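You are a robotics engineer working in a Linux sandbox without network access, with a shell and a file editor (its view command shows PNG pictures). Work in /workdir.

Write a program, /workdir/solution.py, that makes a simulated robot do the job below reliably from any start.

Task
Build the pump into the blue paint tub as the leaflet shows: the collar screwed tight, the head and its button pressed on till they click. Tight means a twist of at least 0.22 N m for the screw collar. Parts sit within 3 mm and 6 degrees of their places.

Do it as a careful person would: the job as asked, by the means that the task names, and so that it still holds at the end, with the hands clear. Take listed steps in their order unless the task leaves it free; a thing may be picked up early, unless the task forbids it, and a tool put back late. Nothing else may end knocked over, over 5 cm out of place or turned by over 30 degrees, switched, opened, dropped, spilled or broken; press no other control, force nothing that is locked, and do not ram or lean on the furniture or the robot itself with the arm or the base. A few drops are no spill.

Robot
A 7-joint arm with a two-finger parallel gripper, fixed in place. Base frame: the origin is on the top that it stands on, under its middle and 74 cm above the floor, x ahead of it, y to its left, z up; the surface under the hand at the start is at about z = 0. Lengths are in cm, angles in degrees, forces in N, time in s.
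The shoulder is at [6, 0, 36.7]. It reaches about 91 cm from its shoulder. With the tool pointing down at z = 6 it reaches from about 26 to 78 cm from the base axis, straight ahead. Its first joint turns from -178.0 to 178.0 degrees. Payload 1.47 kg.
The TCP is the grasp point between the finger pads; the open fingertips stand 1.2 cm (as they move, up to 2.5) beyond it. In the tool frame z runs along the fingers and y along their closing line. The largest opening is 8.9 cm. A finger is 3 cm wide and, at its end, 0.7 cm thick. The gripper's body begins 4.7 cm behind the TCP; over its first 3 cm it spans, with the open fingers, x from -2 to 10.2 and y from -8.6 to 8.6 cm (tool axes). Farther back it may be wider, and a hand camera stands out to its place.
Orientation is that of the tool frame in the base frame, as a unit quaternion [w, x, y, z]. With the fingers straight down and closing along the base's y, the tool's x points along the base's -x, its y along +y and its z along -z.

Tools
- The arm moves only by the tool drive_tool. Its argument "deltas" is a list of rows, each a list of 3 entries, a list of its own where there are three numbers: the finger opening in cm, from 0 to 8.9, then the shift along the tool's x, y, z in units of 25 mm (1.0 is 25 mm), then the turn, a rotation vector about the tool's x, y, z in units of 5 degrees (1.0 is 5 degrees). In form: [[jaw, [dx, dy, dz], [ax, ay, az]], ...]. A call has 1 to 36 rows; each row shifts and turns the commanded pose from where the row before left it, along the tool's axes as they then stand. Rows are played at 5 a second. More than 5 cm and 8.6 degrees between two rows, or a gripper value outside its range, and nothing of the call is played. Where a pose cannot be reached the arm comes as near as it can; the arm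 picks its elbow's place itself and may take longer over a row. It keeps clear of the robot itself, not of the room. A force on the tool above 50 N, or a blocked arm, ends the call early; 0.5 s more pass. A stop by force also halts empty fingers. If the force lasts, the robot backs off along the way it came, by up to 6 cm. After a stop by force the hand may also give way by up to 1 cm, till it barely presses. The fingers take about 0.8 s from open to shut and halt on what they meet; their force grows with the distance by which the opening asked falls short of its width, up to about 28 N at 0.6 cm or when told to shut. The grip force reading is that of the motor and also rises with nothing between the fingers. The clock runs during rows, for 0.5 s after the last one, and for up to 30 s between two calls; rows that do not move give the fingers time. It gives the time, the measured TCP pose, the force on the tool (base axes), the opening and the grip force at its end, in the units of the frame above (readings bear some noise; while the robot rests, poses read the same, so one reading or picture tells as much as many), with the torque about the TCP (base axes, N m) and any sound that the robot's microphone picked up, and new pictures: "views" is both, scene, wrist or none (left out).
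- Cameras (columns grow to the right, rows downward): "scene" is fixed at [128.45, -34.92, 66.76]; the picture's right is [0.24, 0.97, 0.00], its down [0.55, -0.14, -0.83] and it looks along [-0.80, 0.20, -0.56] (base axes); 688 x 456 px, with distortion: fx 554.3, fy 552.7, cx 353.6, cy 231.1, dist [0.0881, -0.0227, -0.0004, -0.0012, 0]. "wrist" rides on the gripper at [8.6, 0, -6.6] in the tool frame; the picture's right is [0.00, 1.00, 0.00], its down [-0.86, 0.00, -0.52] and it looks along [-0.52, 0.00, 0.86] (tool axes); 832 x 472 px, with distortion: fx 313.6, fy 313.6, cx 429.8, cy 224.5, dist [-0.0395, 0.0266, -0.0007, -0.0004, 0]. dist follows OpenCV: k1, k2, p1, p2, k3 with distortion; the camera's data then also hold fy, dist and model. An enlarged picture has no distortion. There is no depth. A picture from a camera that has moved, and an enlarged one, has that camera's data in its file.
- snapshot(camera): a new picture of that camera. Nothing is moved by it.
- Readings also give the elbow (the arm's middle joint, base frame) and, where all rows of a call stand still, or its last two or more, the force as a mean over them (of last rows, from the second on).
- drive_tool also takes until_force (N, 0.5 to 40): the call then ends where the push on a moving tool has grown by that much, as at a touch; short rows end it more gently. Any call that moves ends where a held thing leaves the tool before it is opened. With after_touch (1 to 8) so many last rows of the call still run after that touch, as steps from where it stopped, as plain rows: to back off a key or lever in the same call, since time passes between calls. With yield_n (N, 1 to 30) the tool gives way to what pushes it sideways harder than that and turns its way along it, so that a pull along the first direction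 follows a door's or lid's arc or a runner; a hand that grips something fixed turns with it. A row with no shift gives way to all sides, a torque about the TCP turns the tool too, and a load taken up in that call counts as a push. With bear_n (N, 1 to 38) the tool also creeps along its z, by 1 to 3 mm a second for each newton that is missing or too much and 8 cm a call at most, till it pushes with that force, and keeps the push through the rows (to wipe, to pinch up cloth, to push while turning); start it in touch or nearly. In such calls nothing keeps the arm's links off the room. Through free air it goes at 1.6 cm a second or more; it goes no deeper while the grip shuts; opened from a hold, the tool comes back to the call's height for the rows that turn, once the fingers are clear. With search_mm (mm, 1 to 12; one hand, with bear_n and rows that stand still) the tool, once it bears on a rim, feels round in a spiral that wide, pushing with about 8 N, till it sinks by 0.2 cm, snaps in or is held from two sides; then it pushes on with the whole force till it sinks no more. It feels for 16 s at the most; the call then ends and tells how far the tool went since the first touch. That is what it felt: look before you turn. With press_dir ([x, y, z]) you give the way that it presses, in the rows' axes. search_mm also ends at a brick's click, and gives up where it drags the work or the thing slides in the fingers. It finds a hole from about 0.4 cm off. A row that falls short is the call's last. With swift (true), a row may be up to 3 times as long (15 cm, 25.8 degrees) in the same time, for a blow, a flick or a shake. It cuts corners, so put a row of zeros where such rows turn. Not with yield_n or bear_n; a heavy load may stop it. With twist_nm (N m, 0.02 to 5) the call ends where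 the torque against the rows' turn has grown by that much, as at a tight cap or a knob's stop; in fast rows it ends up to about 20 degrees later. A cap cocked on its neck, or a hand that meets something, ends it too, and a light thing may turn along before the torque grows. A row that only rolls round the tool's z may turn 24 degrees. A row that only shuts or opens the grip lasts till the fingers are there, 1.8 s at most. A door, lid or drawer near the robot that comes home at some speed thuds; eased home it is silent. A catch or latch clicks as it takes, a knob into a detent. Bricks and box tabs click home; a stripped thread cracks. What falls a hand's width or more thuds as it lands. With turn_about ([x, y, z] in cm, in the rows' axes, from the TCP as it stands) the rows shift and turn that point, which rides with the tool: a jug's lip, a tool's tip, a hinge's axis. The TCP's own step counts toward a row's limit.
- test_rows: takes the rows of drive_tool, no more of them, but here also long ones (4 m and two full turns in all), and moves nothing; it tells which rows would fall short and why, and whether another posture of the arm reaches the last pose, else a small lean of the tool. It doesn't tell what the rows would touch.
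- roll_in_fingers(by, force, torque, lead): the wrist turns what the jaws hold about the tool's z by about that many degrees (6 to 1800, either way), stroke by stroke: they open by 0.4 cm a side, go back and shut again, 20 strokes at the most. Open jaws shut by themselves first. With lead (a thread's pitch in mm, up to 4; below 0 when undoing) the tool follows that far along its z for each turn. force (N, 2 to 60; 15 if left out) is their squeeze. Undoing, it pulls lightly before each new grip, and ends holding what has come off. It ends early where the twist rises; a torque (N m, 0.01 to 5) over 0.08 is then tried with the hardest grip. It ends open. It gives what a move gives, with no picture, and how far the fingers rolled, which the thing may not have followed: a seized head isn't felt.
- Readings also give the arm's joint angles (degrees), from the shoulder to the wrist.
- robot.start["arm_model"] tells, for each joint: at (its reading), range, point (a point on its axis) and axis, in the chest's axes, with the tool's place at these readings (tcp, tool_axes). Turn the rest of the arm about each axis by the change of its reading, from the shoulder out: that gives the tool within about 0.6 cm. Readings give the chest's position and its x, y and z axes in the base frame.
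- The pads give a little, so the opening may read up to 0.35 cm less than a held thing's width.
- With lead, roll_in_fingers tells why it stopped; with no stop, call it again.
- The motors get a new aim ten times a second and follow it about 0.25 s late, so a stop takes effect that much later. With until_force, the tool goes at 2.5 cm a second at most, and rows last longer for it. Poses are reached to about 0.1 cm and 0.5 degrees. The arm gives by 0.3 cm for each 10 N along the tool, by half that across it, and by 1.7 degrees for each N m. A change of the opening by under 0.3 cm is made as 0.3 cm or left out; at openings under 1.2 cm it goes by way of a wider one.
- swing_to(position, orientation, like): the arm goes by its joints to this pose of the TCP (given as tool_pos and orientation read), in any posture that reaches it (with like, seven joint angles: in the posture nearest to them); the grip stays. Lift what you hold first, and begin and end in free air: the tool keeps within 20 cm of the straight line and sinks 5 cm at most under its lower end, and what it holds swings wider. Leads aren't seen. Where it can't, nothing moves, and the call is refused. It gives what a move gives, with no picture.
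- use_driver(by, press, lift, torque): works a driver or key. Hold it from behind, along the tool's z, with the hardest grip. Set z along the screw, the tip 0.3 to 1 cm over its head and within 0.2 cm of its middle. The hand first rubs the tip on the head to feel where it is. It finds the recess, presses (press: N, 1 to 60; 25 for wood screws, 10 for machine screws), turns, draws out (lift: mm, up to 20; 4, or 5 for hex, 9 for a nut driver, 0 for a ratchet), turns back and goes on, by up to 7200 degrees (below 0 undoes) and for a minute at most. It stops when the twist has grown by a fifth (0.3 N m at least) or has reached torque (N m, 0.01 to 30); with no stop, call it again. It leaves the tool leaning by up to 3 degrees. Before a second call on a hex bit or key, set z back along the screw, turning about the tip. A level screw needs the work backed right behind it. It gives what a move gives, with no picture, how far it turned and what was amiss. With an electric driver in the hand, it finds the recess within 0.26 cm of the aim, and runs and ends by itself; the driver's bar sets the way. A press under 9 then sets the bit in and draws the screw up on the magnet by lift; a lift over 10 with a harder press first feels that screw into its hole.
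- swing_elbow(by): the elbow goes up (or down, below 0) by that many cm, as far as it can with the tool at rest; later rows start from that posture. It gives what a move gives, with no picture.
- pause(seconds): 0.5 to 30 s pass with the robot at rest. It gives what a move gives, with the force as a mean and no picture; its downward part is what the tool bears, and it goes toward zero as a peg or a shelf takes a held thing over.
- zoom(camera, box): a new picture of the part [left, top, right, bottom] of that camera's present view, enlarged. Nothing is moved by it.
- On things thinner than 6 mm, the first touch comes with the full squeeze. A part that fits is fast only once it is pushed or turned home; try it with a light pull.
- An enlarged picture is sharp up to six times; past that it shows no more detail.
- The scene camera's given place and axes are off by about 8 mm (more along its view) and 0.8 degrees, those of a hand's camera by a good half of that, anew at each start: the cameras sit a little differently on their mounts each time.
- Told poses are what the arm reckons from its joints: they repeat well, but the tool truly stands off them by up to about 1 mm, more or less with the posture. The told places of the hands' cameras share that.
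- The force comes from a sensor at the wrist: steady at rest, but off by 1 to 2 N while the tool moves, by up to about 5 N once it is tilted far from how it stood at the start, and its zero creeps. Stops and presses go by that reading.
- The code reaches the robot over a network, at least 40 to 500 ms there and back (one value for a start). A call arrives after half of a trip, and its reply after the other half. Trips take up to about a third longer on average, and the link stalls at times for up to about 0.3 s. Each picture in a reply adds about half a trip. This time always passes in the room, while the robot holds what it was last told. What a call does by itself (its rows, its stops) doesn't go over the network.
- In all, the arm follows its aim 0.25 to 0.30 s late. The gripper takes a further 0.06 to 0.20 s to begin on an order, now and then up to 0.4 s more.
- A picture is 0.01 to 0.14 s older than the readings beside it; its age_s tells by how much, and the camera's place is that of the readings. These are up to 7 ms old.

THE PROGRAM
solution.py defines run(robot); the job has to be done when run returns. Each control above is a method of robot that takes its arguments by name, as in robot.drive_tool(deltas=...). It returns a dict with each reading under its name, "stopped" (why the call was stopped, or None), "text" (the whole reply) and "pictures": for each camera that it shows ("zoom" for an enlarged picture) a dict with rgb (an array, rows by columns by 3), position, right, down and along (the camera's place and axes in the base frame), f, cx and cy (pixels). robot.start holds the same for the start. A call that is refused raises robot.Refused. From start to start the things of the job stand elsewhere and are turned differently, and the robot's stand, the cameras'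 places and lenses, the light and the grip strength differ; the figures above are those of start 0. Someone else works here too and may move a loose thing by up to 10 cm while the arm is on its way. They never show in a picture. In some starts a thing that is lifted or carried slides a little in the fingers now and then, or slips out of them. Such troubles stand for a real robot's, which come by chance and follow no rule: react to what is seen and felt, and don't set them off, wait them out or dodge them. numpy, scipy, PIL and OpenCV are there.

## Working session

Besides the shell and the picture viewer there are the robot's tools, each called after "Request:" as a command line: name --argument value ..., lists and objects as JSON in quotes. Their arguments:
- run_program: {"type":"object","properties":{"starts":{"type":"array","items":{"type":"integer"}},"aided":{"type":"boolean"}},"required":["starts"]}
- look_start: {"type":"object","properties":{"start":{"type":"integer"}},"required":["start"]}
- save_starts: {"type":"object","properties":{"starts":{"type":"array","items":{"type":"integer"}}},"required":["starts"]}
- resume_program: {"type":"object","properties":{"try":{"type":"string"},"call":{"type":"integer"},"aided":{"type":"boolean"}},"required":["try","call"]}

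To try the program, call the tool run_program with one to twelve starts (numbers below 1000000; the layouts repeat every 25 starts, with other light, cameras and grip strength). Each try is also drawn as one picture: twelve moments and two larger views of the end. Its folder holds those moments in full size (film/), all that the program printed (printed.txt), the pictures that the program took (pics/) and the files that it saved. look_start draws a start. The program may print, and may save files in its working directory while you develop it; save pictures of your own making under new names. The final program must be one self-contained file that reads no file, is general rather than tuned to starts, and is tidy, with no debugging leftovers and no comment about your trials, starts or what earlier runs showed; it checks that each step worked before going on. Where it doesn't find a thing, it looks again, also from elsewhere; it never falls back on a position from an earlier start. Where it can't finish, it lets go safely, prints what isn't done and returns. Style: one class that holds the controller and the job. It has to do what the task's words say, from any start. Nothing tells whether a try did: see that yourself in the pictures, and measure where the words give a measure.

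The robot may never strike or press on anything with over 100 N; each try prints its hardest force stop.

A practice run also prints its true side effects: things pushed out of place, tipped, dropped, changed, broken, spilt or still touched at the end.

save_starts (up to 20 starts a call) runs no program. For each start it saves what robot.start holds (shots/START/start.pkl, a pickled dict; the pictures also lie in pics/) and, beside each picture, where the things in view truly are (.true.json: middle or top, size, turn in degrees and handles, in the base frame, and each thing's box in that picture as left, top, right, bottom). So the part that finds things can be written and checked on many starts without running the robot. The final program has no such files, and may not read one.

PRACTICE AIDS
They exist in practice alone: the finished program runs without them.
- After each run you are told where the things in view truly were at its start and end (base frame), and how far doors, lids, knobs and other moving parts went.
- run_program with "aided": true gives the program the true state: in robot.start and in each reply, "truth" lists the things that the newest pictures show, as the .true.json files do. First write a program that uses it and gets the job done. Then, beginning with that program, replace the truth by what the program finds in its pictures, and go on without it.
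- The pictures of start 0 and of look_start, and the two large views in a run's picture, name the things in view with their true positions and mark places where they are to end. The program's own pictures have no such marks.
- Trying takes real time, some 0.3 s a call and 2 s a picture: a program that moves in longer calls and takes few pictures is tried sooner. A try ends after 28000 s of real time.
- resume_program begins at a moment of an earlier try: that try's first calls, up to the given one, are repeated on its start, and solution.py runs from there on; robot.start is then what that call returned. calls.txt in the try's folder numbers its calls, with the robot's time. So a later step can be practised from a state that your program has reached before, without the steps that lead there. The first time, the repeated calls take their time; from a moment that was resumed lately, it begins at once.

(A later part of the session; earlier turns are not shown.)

```bash
cd /workdir/dev; cat p4_arm.py p6_plan.py
```

```text
    # The arm's geometry

    def chain(self, angles):
        """For sets of joint angles: the tool's pose, and a point on each joint's axis and that axis."""
        frame = np.tile(self.chest, (len(angles), 1, 1))
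        points, axes = [], []
        for point, axis, change in zip(self.model["point"], unit(self.model["axis"]), (angles - self.model["at"]).T):
            points.append(frame[:, :3, :3] @ point + frame[:, :3, 3])
            axes.append(frame[:, :3, :3] @ axis)
            frame = frame @ pose(point, np.outer(change, axis)) @ pose(-point)
        tool = pose(self.model["tcp"])
        tool[:3, :3] = Rotation.from_matrix(self.model["tool_axes"].T).as_matrix()
        return frame @ tool, np.stack(points, 1), np.stack(axes, 1)

    def postures(self, frames, seed=None):
        """Joint angles for tool poses, with the elbow up, and for each a cost that is infinite if out of reach."""
        low, high = (self.model["range"] + [8, -8]).T
        low[3] = 34
        if seed is None:
            swivel = heading(frames[:, :3, 3] - 25 * frames[:, :3, 2] - self.model["point"][0])
            roll = wrapped(swivel - heading(frames[:, :3, 1]) - 90)
            seed = np.c_[swivel, np.tile([20, 0, 100, 0, 60], (len(frames), 1)), roll]
        angles = np.broadcast_to(seed, (len(frames), 7)).astype(float)
        for _ in range(16):
            tool, points, axes = self.chain(angles)
            miss = np.c_[frames[:, :3, 3] - tool[:, :3, 3], 0.4 * turn_between(tool, frames)]
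            effect = np.concatenate([np.radians(np.cross(axes, tool[:, None, :3, 3] - points)), 0.4 * axes], 2)
            back = np.clip(angles, low, high) - angles
            stiffness = np.where(back != 0, 1.0, 2e-4)
            stiffness[:, 2], back[:, 2] = 2e-4, -angles[:, 2]
            system = effect @ np.swapaxes(effect, 1, 2) + stiffness[:, None] * np.eye(7)
            step = np.linalg.solve(system, effect @ miss[..., None] + (stiffness * back)[..., None])[..., 0]
            angles = angles + step / np.maximum(1, abs(step).max(1, keepdims=True) / 25)
        reached = (np.linalg.norm(miss, axis=1) < 0.3) & np.all((angles > low - 3) & (angles < high + 3), 1)
        strain = (np.maximum(0, 1 - np.minimum(angles - low, high - angles) / 25) ** 2).sum(1)
        strain += (angles[:, 2] / 40) ** 2 + 0.3 * (angles[:, 4] / 90) ** 2 + 0.2 * (angles[:, 6] / 180) ** 2
        return angles, np.where(reached, strain, np.inf)

    @staticmethod
    def hand_spheres(opening):
        """Spheres (x, y, z, radius in the tool frame) that fill the fingers, the gripper and its camera."""
        tip, half = fingertip(opening), opening / 2
        pivot, root = np.array([3.5, -9.1]), np.array([half + 2.6, tip - 6.1])
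        knuckle = pivot + 0.6 * (root - pivot) + 1.2 * unit(root - pivot)[::-1] * [1, -1]
        side = [(x, half + 0.35, tip - 0.35, 0.35) for x in (-1.15, -0.4, 0.4, 1.15)]
        side += [(x, half + 0.65, tip - back, 0.65) for x in (-0.85, 0, 0.85) for back in (1.2, 2.2, 3.2)]
        side += [(0, half + 1.3, tip - 4.7, 1.3), (0, *(root + [0.2, -0.6]), 1.5), (0, *knuckle, 1.7),
                 (0, 3, -7.8, 2.9), (0, 1.7, -11.5, 4.1), (-4.2, 1, -10.6, 2.6), (0, 4.5, -17, 3.3)]
        body = [(0, 0, -7.4, 2.7), (9.4, 0, -7.8, 2.9), (6, 0, -11, 2.4), (0, 0, -17, 5.2), (0, 0, -24, 6)]
        return np.vstack([side, np.array(side) * [1, -1, 1, 1], body])

    def shape_of(self, name):
        return self.placed(SHAPES[name], self.things[name])

    def room(self, centres, radii, skip=()):
        """For each set of spheres, the least gap to the table and the things on it (8 cm at the most)."""
        gap = np.minimum(centres[..., 2] - radii, 8.0)
        gap[(gap > 0.1) & (gap < 1.5)] = 1.5
        for name, frame in self.things.items():
            if name not in skip and name != self.held:
                centre, size = self.middle(SHAPES[name])
                local = (centres - frame[:3, 3]) @ frame[:3, :3]
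                near = np.linalg.norm(local - centre, axis=-1) - size - radii < gap
                reach = np.broadcast_to(radii, gap.shape)[near] + (0.4 if name in ("leaflet", "wall", "stand") else 0)
                gap[near] = np.minimum(gap[near], self.distance(SHAPES[name], local[near]) - reach)
        return gap.min(-1)

    def hand_room(self, frames, opening, skip=()):
        spheres = self.hand_spheres(opening)
        return self.room(moved(frames, spheres[:, :3]), spheres[:, 3], skip)

    def arm_room(self, angles):
        """The gap between the arm's links in these postures and all else."""
        _, shoulder, _, elbow, forearm, _, wrist = np.moveaxis(self.chain(angles)[1], 1, 0)
        centres = [shoulder + k * (elbow - shoulder) for k in (0.6, 0.8)]
        centres += [elbow + k * (forearm - elbow) for k in (0, 0.2, 0.4, 0.6, 0.8, 1)] + [wrist]
        return self.room(np.stack(centres, 1), 7.0, skip=["column"])

    def part_room(self, name, frames, skip=()):
        """The gap between a part at these poses and all else."""
        rings = [self.skin(piece, 8) for piece in SHAPES[name]]
        points = np.vstack([np.vstack([ring, (ring[1:] + ring[:-1]) / 2]).reshape(-1, 3) for ring in rings])
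        return self.room(moved(frames, points), 0.0, (name, *skip))

    def path_room(self, angles):
        """The gap that the arm, the hand and what it holds have in these postures."""
        frames = self.chain(angles)[0]
        gap = np.minimum(self.hand_room(frames, self.opening), self.arm_room(angles) + 1.5)
        return np.minimum(gap, self.part_room(self.held, frames @ self.hold)) if self.held else gap

    # Moving

    def note(self, reply):
        """Takes in the readings of a reply."""
        self.reading = reply
        self.angles = np.array(reply["joint angles"], float)
        self.tool = pose(reply["tool_pos"])
        self.tool[:3, :3] = Rotation.from_quat(np.roll(reply["orientation"], -1)).as_matrix()
        self.clicked |= any(word in str(reply.get("heard")) for word in ("snap", "click"))
        if self.held:
            self.things[self.held] = self.tool @ self.hold
        return reply

    def drive(self, rows, **stops):
        """Plays rows of (shift, turn) in the tool's axes; tells whether something stopped them."""
        deltas = [[self.opening, (shift / 2.5).tolist(), (turn / 5).tolist()] for shift, turn in np.array(rows, float)]
        self.note(self.robot.drive_tool(deltas=deltas, **stops))
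        self.check_hold()
        return bool(self.reading["stopped"])

    def check_hold(self):
        if self.held and abs(self.reading["gripper_width"] - self.width) > 0.4:
            raise Setback(f"the {self.held} slipped in the fingers or out of them")

    def glide(self, target, speed=10, **stops):
        """Moves the tool in a straight line at a speed (cm/s); tells whether something stopped it."""
        shift, turn = target[:3, 3] - self.tool[:3, 3], turn_between(self.tool, target)
        count = int(np.ceil(max(np.linalg.norm(shift) / (speed / 5), np.linalg.norm(turn) / 7, 0.1)))
        axes = (pose(turn=np.outer(np.arange(count) / count, turn)) @ self.tool)[:, :3, :3]
        rows = np.array([shift, turn]) @ axes / count
        return any(self.drive(rows[first:first + 36], **stops) for first in range(0, count, 36))

    def settle(self, target):
        """Moves the tool to a pose and takes up what is left; tells whether something stopped it."""
        for _ in range(3):
            off = np.linalg.norm(target[:3, 3] - self.tool[:3, 3]), np.linalg.norm(turn_between(self.tool, target))
            if off[0] < 0.04 and off[1] < 0.3:
                break
            if self.glide(target):
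                return True
        return False

    def set_fingers(self, opening):
        self.opening = float(np.clip(opening, 0, 8.9))
        self.drive([STILL, STILL])

    def route(self, goal):
        """Postures on a clear way to a posture: straight by the joints, or with the arm raised in between."""
        def detours(angles):
            lifted = angles + np.outer([10, 22, 38], [0, -1, 0, 0, 0, np.cos(np.radians(angles[4])), 0])
            tool = self.chain(angles[None])[0][0]
            clear, cost = self.postures(np.array([raised(tool, 10), tool @ pose(-12 * UP)]), angles)
            above, behind = np.where(np.isfinite(cost)[:, None], clear, lifted[0])
            drawn_in = np.r_[angles[0], DRAWN_IN, angles[6]]
            return [[], [lifted[0]], [lifted[1]], [above], [behind], [lifted[2]], [behind, drawn_in], [above, drawn_in]]

        ends = np.array([self.angles, goal])
        away, back = detours(self.angles), detours(goal)
        tips, room_at_ends = self.chain(ends)[0][:, :3, 3], self.path_room(ends)
        low, high = self.model["range"].T
        for margin, growth in ((2.5, 0.1), (1.2, 0.03), (0.5, 0.0)):
            for first, second in sorted(itertools.product(range(len(away)), repeat=2), key=sum):
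                stops = away[first] + back[second][::-1] + [goal]
                path = np.vstack([np.linspace(a, b, int(abs(b - a).max() / 2.5) + 3)
                                  for a, b in zip([self.angles] + stops, stops)])
                apart = np.linalg.norm(self.chain(path)[0][:, None, :3, 3] - tips, axis=2)
                needed = np.minimum(margin, (room_at_ends - 0.2 + growth * apart).min(1))
                if np.all((stops > low + 1) & (stops < high - 1)) and np.all(self.path_room(path) > needed):
                    return stops
        return None

    def swing(self, stops, target):
        """Swings the arm through free air by these postures, to end at a pose; tells whether it took the moves."""
        legs = [np.linspace(a, b, int(abs(b - a)[:6].max() / 70) + 2)[1:] for a, b in zip([self.angles] + stops, stops)]
        path = np.vstack(legs)
        for angles, frame in zip(path, [*self.chain(path)[0][:-1], target]):
            turn = np.roll(Rotation.from_matrix(frame[:3, :3]).as_quat(), 1)
            try:
                self.note(self.robot.swing_to(position=frame[:3, 3].tolist(), orientation=turn.tolist(),
                                              like=angles.tolist()))
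            except self.robot.Refused:
                return False
            if self.reading["stopped"]:
                raise Setback(f"the arm was stopped on its way ({self.reading['stopped']})")
        self.note(self.robot.pause(seconds=0.5))
        self.check_hold()
        return True

    def travel_to_best(self, frames, angles, cost):
        """Takes the tool to the cheapest of some poses that it has a clear way to."""
        for index in np.argsort(cost)[:min(8, np.isfinite(cost).sum())]:
            stops = self.route(angles[index])
            if stops and self.swing(stops, frames[index]):
                return
        raise Setback("no clear way for the arm")

    def travel(self, target, angles):
        self.travel_to_best([target], [angles], np.zeros(1))

    # Planning grips

    @staticmethod
    def pad_places(name, lean, limits):
        """For a lean of the tool on a part: places of the tool in the part's frame, and how well each grips."""
        width, (bottom, top), _ = GRIPS[name]
        tip, turn = fingertip(width), hand_frame(0, lean)[:3, :3]
        out, up = np.meshgrid(np.arange(-1.5, 1.51, 0.1), np.arange(bottom - 1.5, top + 1.5, 0.05))
        places = np.c_[out.ravel(), 0 * out.ravel(), up.ravel()] - turn[:, 2] * (tip - 1)
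        line = np.outer(np.linspace(bottom, top, 15), UP)
        x, _, z = np.moveaxis((line - places[:, None]) @ turn, 2, 0)
        inset = np.minimum(1.5 - abs(x), 1.85 - abs(z - tip + 2))
        contact = (np.clip(inset, 0, 0.5) / 0.5).mean(1) * (top - bottom)
        merit = contact / min(top - bottom, 2.2)
        merit = np.minimum(merit, 0.9 + 0.1 * merit) + 0.03 * inset.max(1).clip(0, 1.5)
        corners = places[:, None] + np.array([[-1.5, 0, tip], [1.5, 0, tip], [-1.5, 0, -2], [1.5, 0, -2]]) @ turn.T
        rim = np.stack([(np.array([side, 0, limits[1]]) - places) @ turn for side in np.linspace(-1.6, 1.6, 5)], 1)
        clear = ~np.any((abs(rim[..., 0]) < 1.5) & (rim[..., 2] < tip), 1) | (limits[1] > 50)
        good = (corners[..., 2].min(1) >= limits[0]) & clear & (merit > 0.2)
        merit += 0.01 * places[:, 2] * (1 if limits[1] < 50 else -1)
        return places[good], corners[good], merit[good]

    def grips(self, name, limits, step):
        """Ways to grip a part where it lies: the tool in the part's frame, and a cost for each."""
        part, found, costs = self.things[name], [], []
        angles = np.arange(0, 360, step)
        if name == "head":
            angles = angles[abs(np.sin(np.radians(angles))) < 0.55]
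        for lean in np.arange(-180, 180, 10):
            turns = [spin(angle) for angle in angles]
            turns = [turn for turn in turns if abs((part @ turn)[2, 1]) < 0.14 and (part @ turn @ hand_frame(0, lean))[2, 2] < -0.4]
            places, corners, merit = self.pad_places(name, lean, limits) if turns else ([], [], [])
            for turn in turns if len(places) else []:
                lowest = (corners @ (part @ turn)[2, :3]).min(1) + part[2, 3]
                options = [np.where(lowest > floor + 0.15, merit, -1) for floor in (0, PLATE, 2.2)]
                for best in {option.argmax() for option in options if option.max() > 0}:
                    found.append(turn @ hand_frame(0, lean, places[best]))
                    costs.append(3 * (1.1 - merit[best]) + (lean_of(part @ found[-1]) / 50 - 3.6) ** 2)
        return np.array(found).reshape(-1, 4, 4), np.array(costs)

    def rate(self, frames, opening, rise, skip=()):
        """For tool poses that are entered from rise above: the posture up there, and a cost (infinite if unfit)."""
        gap = np.min([self.hand_room(raised(frames, rise * k), opening, skip) for k in (0, 0.1, 0.25, 0.5, 1)], 0)
        cost = np.where(gap > 0.1, 0.25 / (gap.clip(0.1, 1.5)), np.inf)
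        angles, free = np.zeros((len(frames), 7)), np.isfinite(cost)
        if free.any():
            below, strain = self.postures(frames[free])
            angles[free], more = self.postures(raised(frames[free], rise), below)
            clear = np.minimum(self.arm_room(below), self.arm_room(angles[free])) > 0.5
            cost[free] += np.where(clear, np.maximum(strain, more), np.inf)
        return angles, cost

    @staticmethod
    def release_height(name, grip):
        """How high a part's origin is when it is let go: on its seat, or as near as the fingers can take it."""
        seat, rim, _ = LEVELS[name]
        tip = fingertip(GRIPS[name][0])
        return max(seat, rim + 0.25 - moved(grip, np.array([[1.5, 0, tip], [-1.5, 0, tip]]))[:, 2].min())

    def ways_in(self, name, grip):
        """For a grip on a part: tool poses that hold it over the tub, their postures and their costs."""
        height, hover = self.release_height(name, grip), LEVELS[name][2] + HOVER
        yaws = np.array([self.label]) if name == "head" else np.arange(0, 360, 15.0)
        frames = pose(self.things["tub"][:3, 3] * [1, 1, 0] + height * UP) @ spin(yaws) @ grip
        angles, cost = self.rate(frames, GRIPS[name][0] + SPREAD, hover - height)
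        sight = unit((self.lens(self.cameras["scene"])[:3, 3] - frames[:, :3, 3]) * [1, 1, 0])
        cost += 0.4 * abs((sight * frames[:, :3, 1]).sum(1)) + 0.5 * (self.hand_room(frames, 0, self.built) < 3)
        return raised(frames, hover - height), angles, cost + (lean_of(grip) / 70 - 2.57) ** 2 * (name != "barrel")

    def free_spots(self):
        """The places on the bare table, within easy reach, that have the most room round them."""
        turns, reaches = grid(np.arange(-90, 91, 6.0), np.arange(34, 65, 5))
        spots = reaches[:, None] * level(turns)
        ring = np.vstack([radius * level(np.arange(0, 360, 30.0)) for radius in (4, 9)])
        wood = np.max([self.sample(self.likeness(view, "wood"), self.project(view, spots[:, None] + ring))
                       * self.sees(view, spots[:, None] + ring) for view in self.overviews], 0).mean(1)
        gaps = {name: self.distance(self.shape_of(name), spots + 2 * UP) for name in self.things if name != self.held}
        room = np.min([gap - 8 * (name in ("tub", "leaflet", "wall", "stand")) for name, gap in gaps.items()], 0)
        merit = np.minimum(room, 14) - 20 * np.maximum(0.95 - wood, 0) - 0.05 * abs(reaches - 48)
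        return spots[np.argsort(-merit)[:3]]

    def ways_down(self, name, grip, spots):
        """For a grip on a part: tool poses over free spots that set it down as upright as may be, and so on."""
        yaws, tilts = grid(np.arange(0, 360, 30), np.arange(-40, 66, 5))
        parts = hand_frame(yaws, tilts) @ np.linalg.inv(grip)
        astray = abs(lean_of(parts) - LOOKS[name][2][0])
        if name in ("ball", "spring", "sleeve"):
            astray = np.minimum(astray, 180 - astray) * (name != "ball")
        parts[:, :3, 3] -= moved(parts, self.middle(SHAPES[name])[0])[:, 0]
        parts = raised(parts, -np.array([self.lowest(name, part) for part in parts]))
        frames = (pose(spots)[:, None] @ parts @ grip).reshape(-1, 4, 4)
        angles, cost = self.rate(raised(frames, 0.1), GRIPS[name][0] + SPREAD, RISE, [name])
        if name == "barrel":
            again = (pose(spots)[:, None] @ parts @ hand_frame(0, 80, (1, 0, 11))).reshape(-1, 4, 4)
            again[:, :3, :3] = hand_frame(np.tile(heading(parts[:, :3, 2]), len(spots)), 0)[:, :3, :3]
            again[:, 2, 3] = 3.5
            cost += self.rate(again, GRIPS[name][0] + SPREAD, RISE, [name])[1]
        return raised(frames, RISE), angles, cost + np.tile(astray, len(spots)) / 8

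    def plan(self, name):
        """The best grip on a loose part, as the tool's pose in the part's frame at the pick and once it is held,
        with the posture over it and whether the part can go straight to the tub in that grip."""
        width, _, limits = GRIPS[name]
        ends = [pose()] + [pose(2 * self.middle(SHAPES[name])[0], (180, 0, 0))] * (name in ("spring", "sleeve"))
        lying = self.things[name]
        for rolls, step in (((0,), 15), ((0, -12, 12, -22, 22), 7.5)):
            for direct in (True, False):
                spots, options = None if direct else self.free_spots(), []
                for end in ends:
                    self.things[name] = lying @ end
                    options += self.options(name, limits if direct else (-99, 99), step, rolls, spots)
                if options:
                    _, self.things[name], pick, grip, angles = min(options, key=lambda option: option[0])
                    return pick, grip, angles, direct
        self.things[name] = lying
        raise Setback(f"the {name} can't be gripped where it lies")

    def options(self, name, limits, step, rolls, spots):
        """Grips that can be reached and then taken on to the tub, or to one of the spots; each with its cost first."""
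        part, width = self.things[name], GRIPS[name][0]
        grips, cost = self.grips(name, limits, step)
        if not len(grips):
            return []
        pad = (fingertip(width) - 0.7) * UP
        picks = np.concatenate([grips @ pose(pad, (roll, 0, 0)) @ pose(-pad) for roll in rolls])
        angles, more = self.rate(part @ picks, width + SPREAD, RISE)
        cost = more + np.add.outer(np.abs(rolls) / 10, cost).ravel()
        for tried in self.tried:
            cost += 1.5 * (np.linalg.norm(turn_between(part @ picks, tried), axis=1) < 25)
        options, onward = [], {}
        for index in np.argsort(cost)[:np.isfinite(cost).sum()]:
            grip = grips[index % len(grips)]
            kind = tuple((grip if name == "head" else grip[2]).ravel().round(2))
            if options and (cost[index] > min(option[0] for option in options) or len(onward) > 12):
                break
            if kind not in onward:
                onward[kind] = (self.ways_in(name, grip) if spots is None else self.ways_down(name, grip, spots))[2].min()
            if np.isfinite(onward[kind]):
                options.append((cost[index] + onward[kind], part, picks[index], grip, angles[index]))
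        return options
```

```bash
cd /workdir/dev; cat p8_job.py
```

```text
    # Handling parts

    def pick(self, name, pick, grip, angles):
        """Goes over a part, makes sure from there that it is still in its place, and lifts it."""
        frame, width = self.things[name], GRIPS[name][0]
        self.tried.append(frame @ pick)
        self.set_fingers(width + SPREAD)
        self.travel(raised(frame @ pick, RISE), angles)
        view = self.zoom_on("wrist", self.centre_of(name), self.middle(SHAPES[name])[1] + 1.5)
        frame, shown = self.pin_down(name, frame, view, self.sights)
        self.report("pick", name, frame, view)  # dev
        if shown < 0.45 or np.linalg.norm(self.centre_of(name, frame) - self.centre_of(name)) > 0.8:
            raise Setback(f"the {name} is no longer where it was")
        self.things[name], target = frame, frame @ pick
        self.settle(raised(target, RISE))
        if self.glide(raised(target, 1.5), until_force=6) or self.settle(raised(target, 1.5)):
            raise Setback(f"the fingers met something over the {name}")
        if self.glide(target, until_force=5) and self.tool[2, 3] > target[2, 3] + 0.3:
            raise Setback(f"the fingers met something beside the {name}")
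        self.set_fingers(0)
        if abs(self.reading["gripper_width"] - width + 0.12) > 0.4:
            raise Setback(f"the {name} is not between the fingers as it should be")
        self.held, self.width = name, self.reading["gripper_width"]
        self.hold = np.linalg.inv(self.tool) @ target @ np.linalg.inv(grip)
        self.glide(raised(self.tool, RISE), 6)

    def let_go(self, rise):
        self.held = None
        self.set_fingers(self.width + SPREAD)
        self.glide(raised(self.tool, rise), 6)

    def set_down(self):
        """Puts the held part on a free spot of the table."""
        self.near_seat = False
        self.travel_to_best(*self.ways_down(self.held, np.linalg.inv(self.hold), self.free_spots()))
        self.glide(raised(self.tool, -RISE - 0.3), until_force=3)
        self.let_go(RISE)

    def seat_under(self, name):
        """The built part that takes this one, and the point of it to aim at."""
        under = {"barrel": "tub", "button": "head"}.get(name, "piston" if "piston" in self.built else "barrel")
        return under, moved(self.things[under], self.top_of(under) * UP)[0]

    def aim(self, name):
        """Measures the held part and what takes it in the same pictures; gives the point to aim at, if it is seen."""
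        under, point = self.seat_under(name)
        between = (point + self.centre_of(name)) / 2
        views = [self.zoom_on("wrist", between, 8 if name in ("barrel", "piston") else 4.5),
                 self.zoom_on("scene", between, 11 if name == "barrel" else 7)]
        shift, shown = self.measure_stack(views, 0.7)
        if shown < 0.3:
            return None
        self.shift_stack(shift)
        if under != "tub":
            play = [0.1, 0.1, 0.05, 3, 3, 0] if under == "piston" else [0.1, 0.1, 0.05, 1, 1, 0]
            frame, shown = self.measure(SHAPES[under], self.things[under], views, play, 0.3, self.screens(under))
            self.things[under] = frame if shown > 0.3 else self.things[under]
        frame, shown = self.see_held(views)
        self.report("held", name, frame, shown, views)  # dev
        if shown < 0.3:
            raise Setback(f"the {name} was not seen in the fingers")
        self.hold, self.things[name] = np.linalg.inv(self.tool) @ frame, frame
        return self.seat_under(name)[1]

    def see_held(self, views):
        """The held part's pose and its support; it may have slid or swung in the plane of the pads."""
        name, axes = self.held, self.tool[:3, :3]
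        play = np.array([0.5, 0.05, 0.5, 1, 6, 1]) * (1 if name != "ball" else [1, 1, 1, 0, 0, 0])
        pad = (fingertip(GRIPS[name][0]) - 1) * UP
        best = self.things[name], 0.0
        for swing in (0, 10, -10, 22, -22):
            guess = self.tool @ pose(pad, (0, swing, 0)) @ pose(-pad) @ self.hold
            option = self.measure(SHAPES[name], guess, views, play, 1.0, self.screens(name), axes)
            best = max(best, option, key=lambda each: each[1])
            if best[1] > 0.55:
                break
        return best

    def upright(self, name, place):
        """The tool pose that holds the part upright with its origin at a place."""
        part = self.tool @ self.hold
        part = pose(turn=unit(np.cross(part[:3, 2], UP)) * lean_of(part)) @ part
        if name == "head":
            part = spin(wrapped(self.label - heading(part[:3, 0]))) @ part
        part[:3, 3] = place
        return part @ np.linalg.inv(self.hold)

    def line_up(self, name):
        """Takes the held part upright over the tub; gives the place under it where it has to go down."""
        point, hover = None, LEVELS[name][2] + HOVER
        for _ in range(4):
            if point is None:
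                self.follow_tub()
                self.travel_to_best(*self.ways_in(name, np.linalg.inv(self.hold)))
                point = self.seat_under(name)[1]
            aside = np.cross(self.tool[:3, 1], UP) * 2.0 * (name != "barrel")
            self.settle(self.upright(name, point * [1, 1, 0] + aside + hover * UP))
            point = self.aim(name)
            if point is not None and lean_of(self.things[name]) < 3:
                return point * [1, 1, 0]
        raise Setback(f"the {name} could not be lined up with the tub")

    def put_in(self, name):
        """Lines the held part up by sight, lowers it by feel and lets it go."""
        self.near_seat = True
        place, top = self.line_up(name), LEVELS[name][2]
        self.settle(self.upright(name, place + (top + HOVER) * UP))
        height = self.release_height(name, np.linalg.inv(self.hold))
        entry = max(height, top - 0.8)
        for offset in [0 * UP, *(0.15 * level(np.arange(0, 360, 90.0))), *(0.3 * level(np.arange(30, 360, 60.0)))]:
            self.settle(self.upright(name, place + offset + (top + 0.4) * UP))
            self.tare()
            entered = self.lower(self.upright(name, place + offset + entry * UP), 14)
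            self.report("entry", name, offset)  # dev
            if entered:
                break
            self.ease_off()
        else:
            raise Setback(f"the {name} did not go in")
        guide = {"barrel": "tub", "piston": "barrel", "bush": "barrel", "collar": "barrel"}.get(name, name)
        place = self.things[guide][:3, 3] * [1, 1, 0]
        if name == "head":
            self.lower(self.upright(name, place + (FASTENED[name] - 0.6) * UP), HARDEST)
        elif height < entry:
            self.lower(self.upright(name, place + height * UP), 12)
        self.report("lowered", name, height)  # dev
        self.ease_off()
        if self.things[name][2, 3] > height + 0.5:
            raise Setback(f"the {name} stuck on its way down")
        self.let_go(max(5.0, top + 3 - height) if name != "barrel" else RISE)

    # Working by feel

    def tare(self):
        self.zero = np.array(self.note(self.robot.pause(seconds=0.5))["force"])

    def felt(self):
        return np.array(self.reading["force"]) - self.zero

    def nudge(self, shift, roll=0):
        """A small shift (base axes) and roll of the tool, and a rest for steady readings."""
        self.drive([[shift @ self.tool[:3, :3], roll * UP], STILL, STILL])

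    def lower(self, target, most):
        """Lowers the tool to a pose and tells whether it got there or something clicked.

        Where it meets something, it presses on in small steps up to the force most, and gives way sideways.
        """
        free = self.felt()[2] < 2
        for _ in range(60):
            before = self.tool[2, 3]
            if free:
                self.glide(target, until_force=4)
            else:
                self.nudge(self.felt() * [0.012, 0.012, 0] - 0.12 * UP)
                target = pose((self.tool[:3, 3] - target[:3, 3]) * [1, 1, 0]) @ target
                self.report("press")  # dev
            if self.clicked or self.tool[2, 3] < target[2, 3] + 0.15:
                return True
            if self.felt()[2] > most or not free and self.reading["stopped"]:
                break
            free = not free and self.felt()[2] < 1 and before - self.tool[2, 3] > 0.08
        return False

    def ease_off(self):
        for _ in range(5):
            if self.felt()[2] < 2:
                break
            self.nudge(self.felt() * [0.012, 0.012, 0.04])

    def over_stack(self, name, height, opening, yaws=np.arange(0, 360, 15.0)):
        """Takes the hand over a built part, with the wrist free to roll; gives the tool's pose at a height there."""
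        place = self.things[name][:3, 3] * [1, 1, 0] + height * UP
        frames = hand_frame(yaws, 0, place)
        angles, cost = self.rate(frames, opening, RISE, STEPS)
        self.set_fingers(opening)
        self.travel_to_best(raised(frames, RISE), angles, cost + (angles[:, 6] / 40) ** 2)
        target = frames[abs(wrapped(yaws - heading(self.tool[:3, 0]))).argmin()]
        self.settle(raised(target, RISE))
        return target

    def screw_collar(self):
        """Rolls the collar down its thread, stroke by stroke, and twists it tight where it stops."""
        opening, height = GRIPS["collar"][0] + 1.4, self.things["collar"][2, 3]
        target = raised(self.over_stack("collar", height + 3.3, opening), -height)
        if self.glide(raised(target, height), until_force=6):
            raise Setback("the fingers met something beside the collar")
        tight = False
        for _ in range(14):
            self.settle(raised(target, height))
            reply = self.note(self.robot.roll_in_fingers(by=120, force=15, torque=0.12, lead=10 * PITCH))
            self.report("rolled", reply)  # dev
            height = max(height - PITCH * reply["fingers rolled"] / 360, FASTENED["collar"] - 0.15)
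            if "twist" in str(reply["stopped"]) and height < FASTENED["collar"] + 0.5:
                self.settle(raised(target, height))
                tight = self.twist_tight()
                self.set_fingers(opening)
            if tight:
                break
        self.glide(raised(self.tool, RISE), 6)
        if not tight:
            raise Setback("the collar did not come tight")

    def twist_tight(self):
        """Twists the collar, bearing on it so that the tub stays put; tells whether it took the torque."""
        self.tare()
        slack, twist = self.reading["torque"][2], 0.0
        self.set_fingers(0)
        for _ in range(20):
            push = self.felt()[2]
            roll = 0 if push < 7 else 1 if twist > 0.1 else 3
            self.nudge(self.felt() * [0.008, 0.008, 0] - np.clip((12 - push) / 30, -0.1, 0.2) * UP, roll)
            twist = min(self.reading["torque"][2], self.note(self.robot.pause(seconds=0.5))["torque"][2]) - slack
            self.report("twist", twist, push)  # dev
            if twist > TIGHT:
                break
        self.ease_off()
        return twist > TIGHT

    def press_home(self, name):
        """Presses on the head or the button with the fingertips, ever harder, till it clicks."""
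        opening = 1.2 if name == "head" else 0.0
        target = self.over_stack(name, FASTENED[name] + self.top_of(name) + fingertip(opening), opening)
        self.settle(raised(target, 1.8))
        self.tare()
        self.lower(raised(target, -0.8), HARDEST)
        self.ease_off()
        self.glide(raised(target, RISE))
        if not self.clicked:
            raise Setback(f"the {name} did not click")

    def aim_spout(self):
        """Looks whether the spout stands over the middle of the label, and turns the head till it does."""
        for _ in range(4):
            self.follow_tub()
            self.label = self.label_heading()
            head = self.things["head"]
            view = self.look_at(self.centre_of("head"), 7, 24, skip=[*STEPS, "tub"])
            options = [self.measure(SHAPES["head"], head @ spin(turn), [view], [0.3, 0.3, 0.05, 1, 1, 8], 0.5,
                                    self.screens("head")) for turn in np.arange(0, 360, 12.0)]
            frame, shown = max(options, key=lambda option: option[1])
            off = wrapped(self.label - heading(frame[:3, 0]))
            self.report("spout", frame, shown, off, view)  # dev
            if shown < 0.5:
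                raise Setback("the spout was not seen")
            self.things["head"] = frame
            if abs(off) < 2.5:
                return
            width, (bottom, _), _ = GRIPS["head"]
            target = self.over_stack("head", FASTENED["head"] + bottom + fingertip(width), width + SPREAD,
                                     heading(frame[:3, 0]) + np.array([0, 180]))
            if self.glide(target, until_force=6):
                raise Setback("the fingers met something beside the head")
            self.set_fingers(0)
            self.glide(self.tool @ spin(-np.clip(off, -60, 60)), twist_nm=0.4)
            self.set_fingers(width + SPREAD)
            self.glide(raised(self.tool, RISE), 6)
        raise Setback("the spout does not stay over the middle of the label")

    # The job

    def back_off(self):
        """After a setback: up from whatever is near, and no part left in the fingers."""
        for _ in range(3):
            with contextlib.suppress(Setback, self.robot.Refused):
                self.width = self.reading["gripper_width"]
                if self.held and self.width < 0.5:
                    self.lost[self.held] = self.things.pop(self.held)[:3, 3]
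                    self.held = None
                if not self.held and self.opening == 0:
                    self.set_fingers(self.width + SPREAD)
                if self.path_room(self.angles[None])[0] < 4:
                    self.glide(raised(self.tool, RISE + 2), 6, until_force=15)
                if self.held:
                    self.set_down()
                return

    def fetch(self, name):
        """Picks a part up in a grip in which it can go in; if it lies badly for that, sets it down elsewhere first."""
        for _ in range(5):
            self.locate(name)
            *grip, direct = self.plan(name)
            self.pick(name, *grip)
            if direct:
                return
            self.set_down()
        raise Setback(f"no grip on the {name} lets it go in")

    def build_in(self, name):
        """One attempt at a step of the leaflet."""
        self.follow_tub()
        loose = LEVELS[name][0]
        heights = np.arange(FASTENED.get(name, loose), loose + 0.1, 0.5)
        if not (self.near_seat and self.in_place(name, heights)):
            self.near_seat = self.clicked = False
            if name == "head":
                self.label = self.label_heading()
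            if not self.held:
                self.fetch(name)
            self.put_in(name)
            if not self.in_place(name, heights if self.clicked else heights[::-1]):
                self.lost[name] = self.things.pop(name)[:3, 3]
                raise Setback(f"the {name} is not seen in its place")
        if name in FASTENED:
            if name == "collar":
                self.screw_collar()
            elif not self.clicked:
                self.press_home(name)
            if not self.in_place(name, [FASTENED[name]]):
                raise Setback(f"the {name} is not seen all the way down")
        self.built.append(name)

    def persist(self, step, *arguments):
        """Does a step, with a new attempt after each setback; tells whether it came off."""
        for _ in range(ATTEMPTS):
            try:
                step(*arguments)
                return True
            except (Setback, self.robot.Refused) as setback:
                print(f"setback: {setback}")
                self.back_off()
        return False

    def build(self):
        """Does the whole job; gives what is not done."""
        if not self.persist(self.survey):
            return ["nothing is built in"]
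        for name in STEPS:
            self.tried, self.near_seat, self.clicked = [], False, False
            if not self.persist(self.build_in, name):
                return [f"the {part} is not built in" for part in STEPS if part not in self.built]
        return [] if self.persist(self.aim_spout) else ["the spout is not over the middle of the label"]


def run(robot):
    undone = PumpBuilder(robot).build()
    print("Not done: " + "; ".join(undone) if undone else "The pump is built in.")
```

```bash
cd /workdir/dev; cat p7_look.py
```

```text
    # Looking

    def hand_shape(self):
        """The fingers and the gripper's body where they are now, as far as they hide things."""
        half = (GRIPS[self.held][0] if self.held else self.reading["gripper_width"]) / 2
        tip = fingertip(2 * half)
        finger = prism([(half, tip - 7), (half + 4.2, tip - 7), (half + 0.75, tip), (half, tip)], 1.55)
        return self.placed([finger, dict(finger, frame=spin(180)), slab(3.8, -6, 6, -24, -4.7)], self.tool)

    def zoom_on(self, camera, point, radius):
        """An enlarged picture of what lies within a radius of a point."""
        whole = self.cameras[camera]
        if camera == "wrist":
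            whole = dict(whole, told=self.tool @ whole["told"])
        size = np.array(whole["rgb"].shape[1::-1])
        half = size * np.clip(radius * self.scale(whole, point) / size[1], 1 / 12, 1 / 2)
        centre = np.clip(self.project(whole, point), half, size - half)
        reply = self.robot.zoom(camera=camera, box=np.r_[centre - half, centre + half].round().astype(int).tolist())
        return dict(self.view_of(camera, reply["pictures"]["zoom"]), hand=self.hand_shape())

    def look_at(self, point, radius, distance, slant=0, side=None, yaw=None, skip=()):
        """Takes the hand's camera to a distance from a point and gives its picture of it.

        As far as the arm and the room allow, it looks from slant off the vertical, from the heading side, and with
        the hand turned to yaw. Things other than those in skip are kept out of the line of sight.
        """
        mount = self.cameras["wrist"]["told"] @ self.mounts["wrist"]
        yaws, tilts = grid(np.arange(0, 360, 20), np.arange(-32, 77, 12))
        frames = hand_frame(yaws, tilts)
        outward = -frames[:, :3, :3] @ mount[:3, :3] @ unit(np.array([0, -0.27, 1]))
        eyes = point + distance * outward
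        frames[:, :3, 3] = eyes - frames[:, :3, :3] @ mount[:3, 3]
        angles, cost = self.rate(frames, self.opening, 0)
        cost += ((np.degrees(np.arccos(outward[:, 2])) - slant) / 12) ** 2 + abs(angles - self.angles).max(1) / 150
        cost += 20 * self.blocked(self.screens(*skip, self.held), point, eyes)
        cost += np.where(self.hand_room(frames, self.opening) > 2.5, 0, np.inf)
        cost += 0 if side is None else (wrapped(heading(outward) - side) / 30) ** 2
        cost += 0 if yaw is None else (wrapped(yaws - yaw) / 20) ** 2
        self.travel_to_best(frames, angles, cost)
        return self.zoom_on("wrist", point, radius)

    def sweep(self, around, radius, slant=0):
        """Pictures that between them show the table within a radius of a point, as far as the arm reaches."""
        x, y = grid(np.arange(-12, 97, 6.0), np.arange(-96, 97, 6.0))
        spots = np.c_[x, y, 0 * x + 1.5]
        free = self.room(spots[:, None], 0.0, (*STEPS, *RACKS)) > 1
        spots = spots[free & (abs(np.hypot(x, y) - 57) < 41) & (np.hypot(x - around[0], y - around[1]) < radius)]
        views = []
        for _ in range(14):
            apart = np.linalg.norm(spots[:, None] - spots, axis=2)
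            crowd = (apart < 24).sum(1)
            if crowd.max(initial=0) < (3 if views else 1):
                break
            aim = (crowd - 0.02 * (apart * (apart < 24)).sum(1) / crowd).argmax()
            seen = apart[aim] < 9
            with contextlib.suppress(Setback):
                views.append(self.look_at(spots[aim], 22, 52, slant, skip=STEPS))
                eye = self.lens(views[-1])[:3, 3]
                seen |= self.sees(views[-1], spots, 12) & ~self.blocked(self.screens(*STEPS, *RACKS), spots, eye)
            spots = spots[~seen]
        return views

    def find_tub(self):
        """Finds the tub and the leaflet roughly; where the arm hides them, it is drawn in and turned aside."""
        start, best = self.angles, 0.0
        for turn in (None, 0, 35, -35, 70, -70):
            if turn is not None:
                goal = np.r_[start[0] + turn, DRAWN_IN, start[6]]
                with contextlib.suppress(Setback):
                    self.travel(self.chain(goal[None])[0][0], goal)
            views = [self.zoom_on(camera, 0 * UP, 1000) for camera in ("scene", "wrist")[:1 if turn is None else 2]]
            known, self.things = self.things, {name: self.things[name] for name in ("stand", "column")}
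            tubs, self.things = self.find("tub", views), known
            if tubs and tubs[0][0] > 0.6:
                score, leaflet = self.find_leaflet(views, tubs[0][1], [(60, 4, 180, 10), (4, 1.5, 9, 3), (1.5, 0.5, 3, 1)])
                if score > best:
                    best = score
                    self.things.update(tub=tubs[0][1], leaflet=leaflet, wall=leaflet)
                if score > 0.3:
                    break
        if "tub" not in self.things:
            raise Setback("the tub was not found")

    def tune_cameras(self):
        """Corrects the cameras' mounts, and the tub's place, by pictures of the tub from all round."""
        shape, tub = SHAPES["tub"], self.things["tub"]
        middle = tub[:3, 3] + 8 * UP
        views = [self.look_at(middle, 9, distance, slant, yaw=heading(middle) + turn, skip=["tub"])
                 for turn, slant, distance in ((-120, 0, 36), (-60, 25, 30), (0, 10, 40), (60, 25, 30), (120, 0, 36))]
        tub = self.fit(shape, tub, views, [3, 3, 0, 0, 0, 0], 4)
        for _ in range(2):
            tub = self.fit(shape, tub, views, [2, 2, 0.15, 0, 0, 0], 2, mount_play=[0.5] * 6)
        self.report("tuned", [self.support(shape, tub, [view]) for view in views])  # dev
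        if min(self.support(shape, tub, [view]) for view in views) < 0.3:
            self.mounts["wrist"] = pose()
            raise Setback("the tub did not look the same from all sides")
        self.things["tub"] = tub
        scene = self.zoom_on("scene", middle, 12)
        for slack in (3, 0.5):
            self.fit(shape, tub, [scene], [0] * 6, slack, mount_play=[0.8, 0.8, 1.2, 0.6, 0.6, 0.6])

    def survey(self):
        """Finds the tub and the leaflet, tunes the cameras, and maps the table."""
        self.find_tub()
        self.tune_cameras()
        self.overviews = self.sweep(self.things["tub"][:3, 3], 54)
        leaflet = self.find_leaflet(self.overviews, self.things["leaflet"], [(5, 1, 4, 2), (1, 0.25, 1.5, 0.5)])[1]
        self.things.update(leaflet=leaflet, wall=leaflet)
        for name in LOOKS:
            found = self.find(name, self.overviews) if name != "tub" else None
            if found and found[0][0] > 0.6:
                self.things[name] = found[0][1]

    def refresh(self, view, skip):
        """Brings the map up to date on the loose things that have come into a picture or have moved in it."""
        for name in LOOKS:
            if name in self.built or name in (skip, "ball"):
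                continue
            known = name in self.things and self.sees(view, self.centre_of(name))
            if not known or self.support(SHAPES[name], self.things[name], [view], self.screens(name)) < 0.25:
                found = self.find(name, [view])
                if found and found[0][0] > (0.85 if known else 1.0):
                    self.things[name] = found[0][1]

    def searches(self, name):
        """Sets of pictures in which to seek a part: first where it was last, then ever farther afield."""
        tub = self.things["tub"][:3, 3]
        if name in self.things:
            self.lost[name] = self.centre_of(name)
            self.things.pop(name)
        last = self.lost.get(name, tub) * [1, 1, 0]
        if name in self.lost:
            with contextlib.suppress(Setback):
                view = self.look_at(last, 15, 38, skip=STEPS)
                self.refresh(view, name)
                yield [view]
            yield self.sweep(last, 25)
        yield self.sweep(tub, 54, 20)
        yield self.sweep(tub, 90)

    def locate(self, name):
        """Finds a loose part and takes its pose from close by."""
        size = self.middle(SHAPES[name])[1]
        for views in self.searches(name):
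            visited = []
            for score, guess in self.find(name, views):
                centre = self.centre_of(name, guess)
                if score < 0.45 or len(visited) > 3 or any(np.linalg.norm(centre - other) < 3 for other in visited):
                    continue
                visited.append(centre)
                with contextlib.suppress(Setback):
                    close = self.look_at(centre, size + 2.5, 20 + size, 32)
                    others = [view for view in views if self.sees(view, centre)]
                    found = [self.pin_down(name, frame, close, others) for _, frame in self.find(name, [close], [guess])[:3]]
                    frame, shown = max(found, key=lambda each: each[1])
                    self.report(name, score, found, close)  # dev
                    if shown > 0.5:
                        self.things[name], self.sights = frame, [close, *others]
                        return
        raise Setback(f"the {name} was not found")

    def report(self, *what):  # dev
        pass  # dev
  # dev
    def measure(self, shape, frame, views, play, slack, screens, axes=np.eye(3)):
        """Fits a shape to those of the views that show it; gives its pose and the best view's support."""
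        fitted = self.fit(shape, frame, views, play, slack, screens, axes)
        supports = [self.support(shape, fitted, [view], screens) for view in views]
        if len(views) > 1 and min(supports) < 0.3:
            options = [self.measure(shape, frame, [view], play, slack, screens, axes) for view in views]
            return max(options, key=lambda option: option[1])
        return fitted, max(supports)

    def shift_stack(self, shift):
        for name in self.built:
            self.things[name] = pose(shift * [1, 1, 0]) @ self.things[name]

    def measure_stack(self, views, slack):
        """The shift of the tub, with what is built into it, from where the map has it; and the support for that."""
        shape = [piece for name in self.built if name not in IN_BORE for piece in self.shape_of(name)]
        frame, shown = self.measure(shape, pose(), views, [0.5, 0.5, 0, 0, 0, 0], slack, self.screens(*self.built))
        self.report("stack", frame, shown, views)  # dev
        return frame[:3, 3], shown

    def follow_tub(self):
        """Makes sure by the scene camera that the tub still stands where it did, and finds it anew if not."""
        tub = self.things["tub"][:3, 3]
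        shift, shown = self.measure_stack([self.zoom_on("scene", tub + 10 * UP, 12)], 0.6)
        if shown > 0.3 and abs(shift).max() < 0.5:
            return
        for distance, radius, slant in ((45, 20, 0), (34, 11, 25), (52, 30, 15), (34, 11, 25)):
            view = self.look_at(self.things["tub"][:3, 3] + 9 * UP, radius, distance, slant, skip=[*STEPS, "tub"])
            shift, shown = self.measure_stack([view], 1.0)
            if shown > 0.45:
                self.shift_stack(shift)
                return
            stack = {name: self.things.pop(name) for name in self.built}
            found = self.find("tub", [view])
            self.things.update(stack)
            if found and found[0][0] > 0.5:
                self.shift_stack(found[0][1][:3, 3] - self.things["tub"][:3, 3])
        raise Setback("the tub is not where it was")

    def label_heading(self):
        """The heading of the middle of the tub's label, from where its white meets the tub's blue."""
        tub, angles = self.things["tub"][:3, 3], np.arange(0, 360, 0.5)
        wall = tub + 7 * level(angles) + np.arange(4.5, 9.6, 0.5)[:, None, None] * UP
        covered = abs(wrapped(angles[:, None] - angles)) < LABEL_HALF
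        votes, weights = np.zeros(len(angles)), np.zeros(len(angles))
        view = self.zoom_on("scene", tub + 7 * UP, 9)
        for looks in range(5):
            eye = self.lens(view)[:3, 3]
            hidden = self.blocked([*self.screens("tub"), *view["hand"]], wall.reshape(-1, 3), eye)
            weight = np.clip((unit(eye - wall) * level(angles)).sum(2) - 0.25, 0, 1) * self.scale(view, tub + 7 * UP)
            weight *= ~hidden.reshape(weight.shape) & self.sees(view, wall)
            votes += (weight * (1 - 2 * self.sample(self.likeness(view, "blue"), self.project(view, wall)))).sum(0)
            weights += weight.sum(0)
            score = covered @ (votes / np.maximum(weights, 20))
            middle = heading(level(angles[score > score.max() - 0.5]).sum(0))
            if looks > 1 and score.max() - score[abs(wrapped(angles - middle)) > 4].max() > 4:
                return middle
            side = middle + (-1) ** looks * LABEL_HALF
            view = self.look_at(tub + 7 * UP + 4 * level(side), 9, 28, 50, side, skip=["tub"])
        raise Setback("the label's ends were not seen")

    def in_bore(self, name):
        """Looks down the barrel, whose bottom is black: the ball shows as a grey disc, the spring as a grey ring."""
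        view = self.look_at(self.things["barrel"][:3, 3] * [1, 1, 0] + MOUTH * UP, 2.5, 18, skip=[*STEPS, "tub"])
        barrel, shown = self.measure(SHAPES["barrel"], self.things["barrel"], [view], [0.3, 0.3, 0.05, 0, 0, 0], 0.6,
                                     self.shape_of("tub"))

        def lightness(radii, height):
            rings = barrel[:3, 3] * [1, 1, 0] + np.multiply.outer(radii, level(np.arange(0, 360, 10.0))) + height * UP
            return np.median(self.sample(view["rgb"], self.project(view, rings)).mean(2))

        radii, height = IN_BORE[name]
        share = lightness(radii, height) / lightness([1.7], MOUTH)
        self.report("bore", name, shown, share, view)  # dev
        return shown > 0.5 and 0.16 < share < 0.6

    def seated(self, name, height):
        """Looks whether a part sits on the tub's axis, upright and at a height; if so, notes its pose."""
        axis = self.things["barrel" if "barrel" in self.built else "tub"][:3, 3] * [1, 1, 0]
        frame = guess = pose(axis + height * UP) @ spin(self.label)
        if name in IN_BORE:
            there = self.in_bore(name)
        else:
            point = axis + (height + self.top_of(name) - 1) * UP
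            views = [self.zoom_on("wrist", point, 5), self.zoom_on("scene", point, 7)]
            play = [0.2, 0.2, 0.3, 3, 3, 5 * (name == "head")]
            frame, shown = self.measure(SHAPES[name], guess, views, play, 0.4, self.screens(name))
            self.report("seated", name, frame, shown, views)  # dev
            off = frame[:3, 3] - guess[:3, 3]
            there = shown > 0.55 and np.hypot(*off[:2]) < 0.45 and abs(off[2]) < 0.4 and lean_of(frame) < 7
        if there:
            self.things[name] = frame
        return there

    def in_place(self, name, heights):
        """Whether a part sits on the tub at one of some heights, as seen from here or else from two other sides."""
        for slant in (None, 35, 50):
            if slant:
                self.follow_tub()
                top = self.things["tub"][:3, 3] + (heights[0] + self.top_of(name)) * UP
                self.look_at(top, 5, 22, slant, skip=[*STEPS, "tub"])
            if any(self.seated(name, height) for height in heights):
                return True
        return False
```

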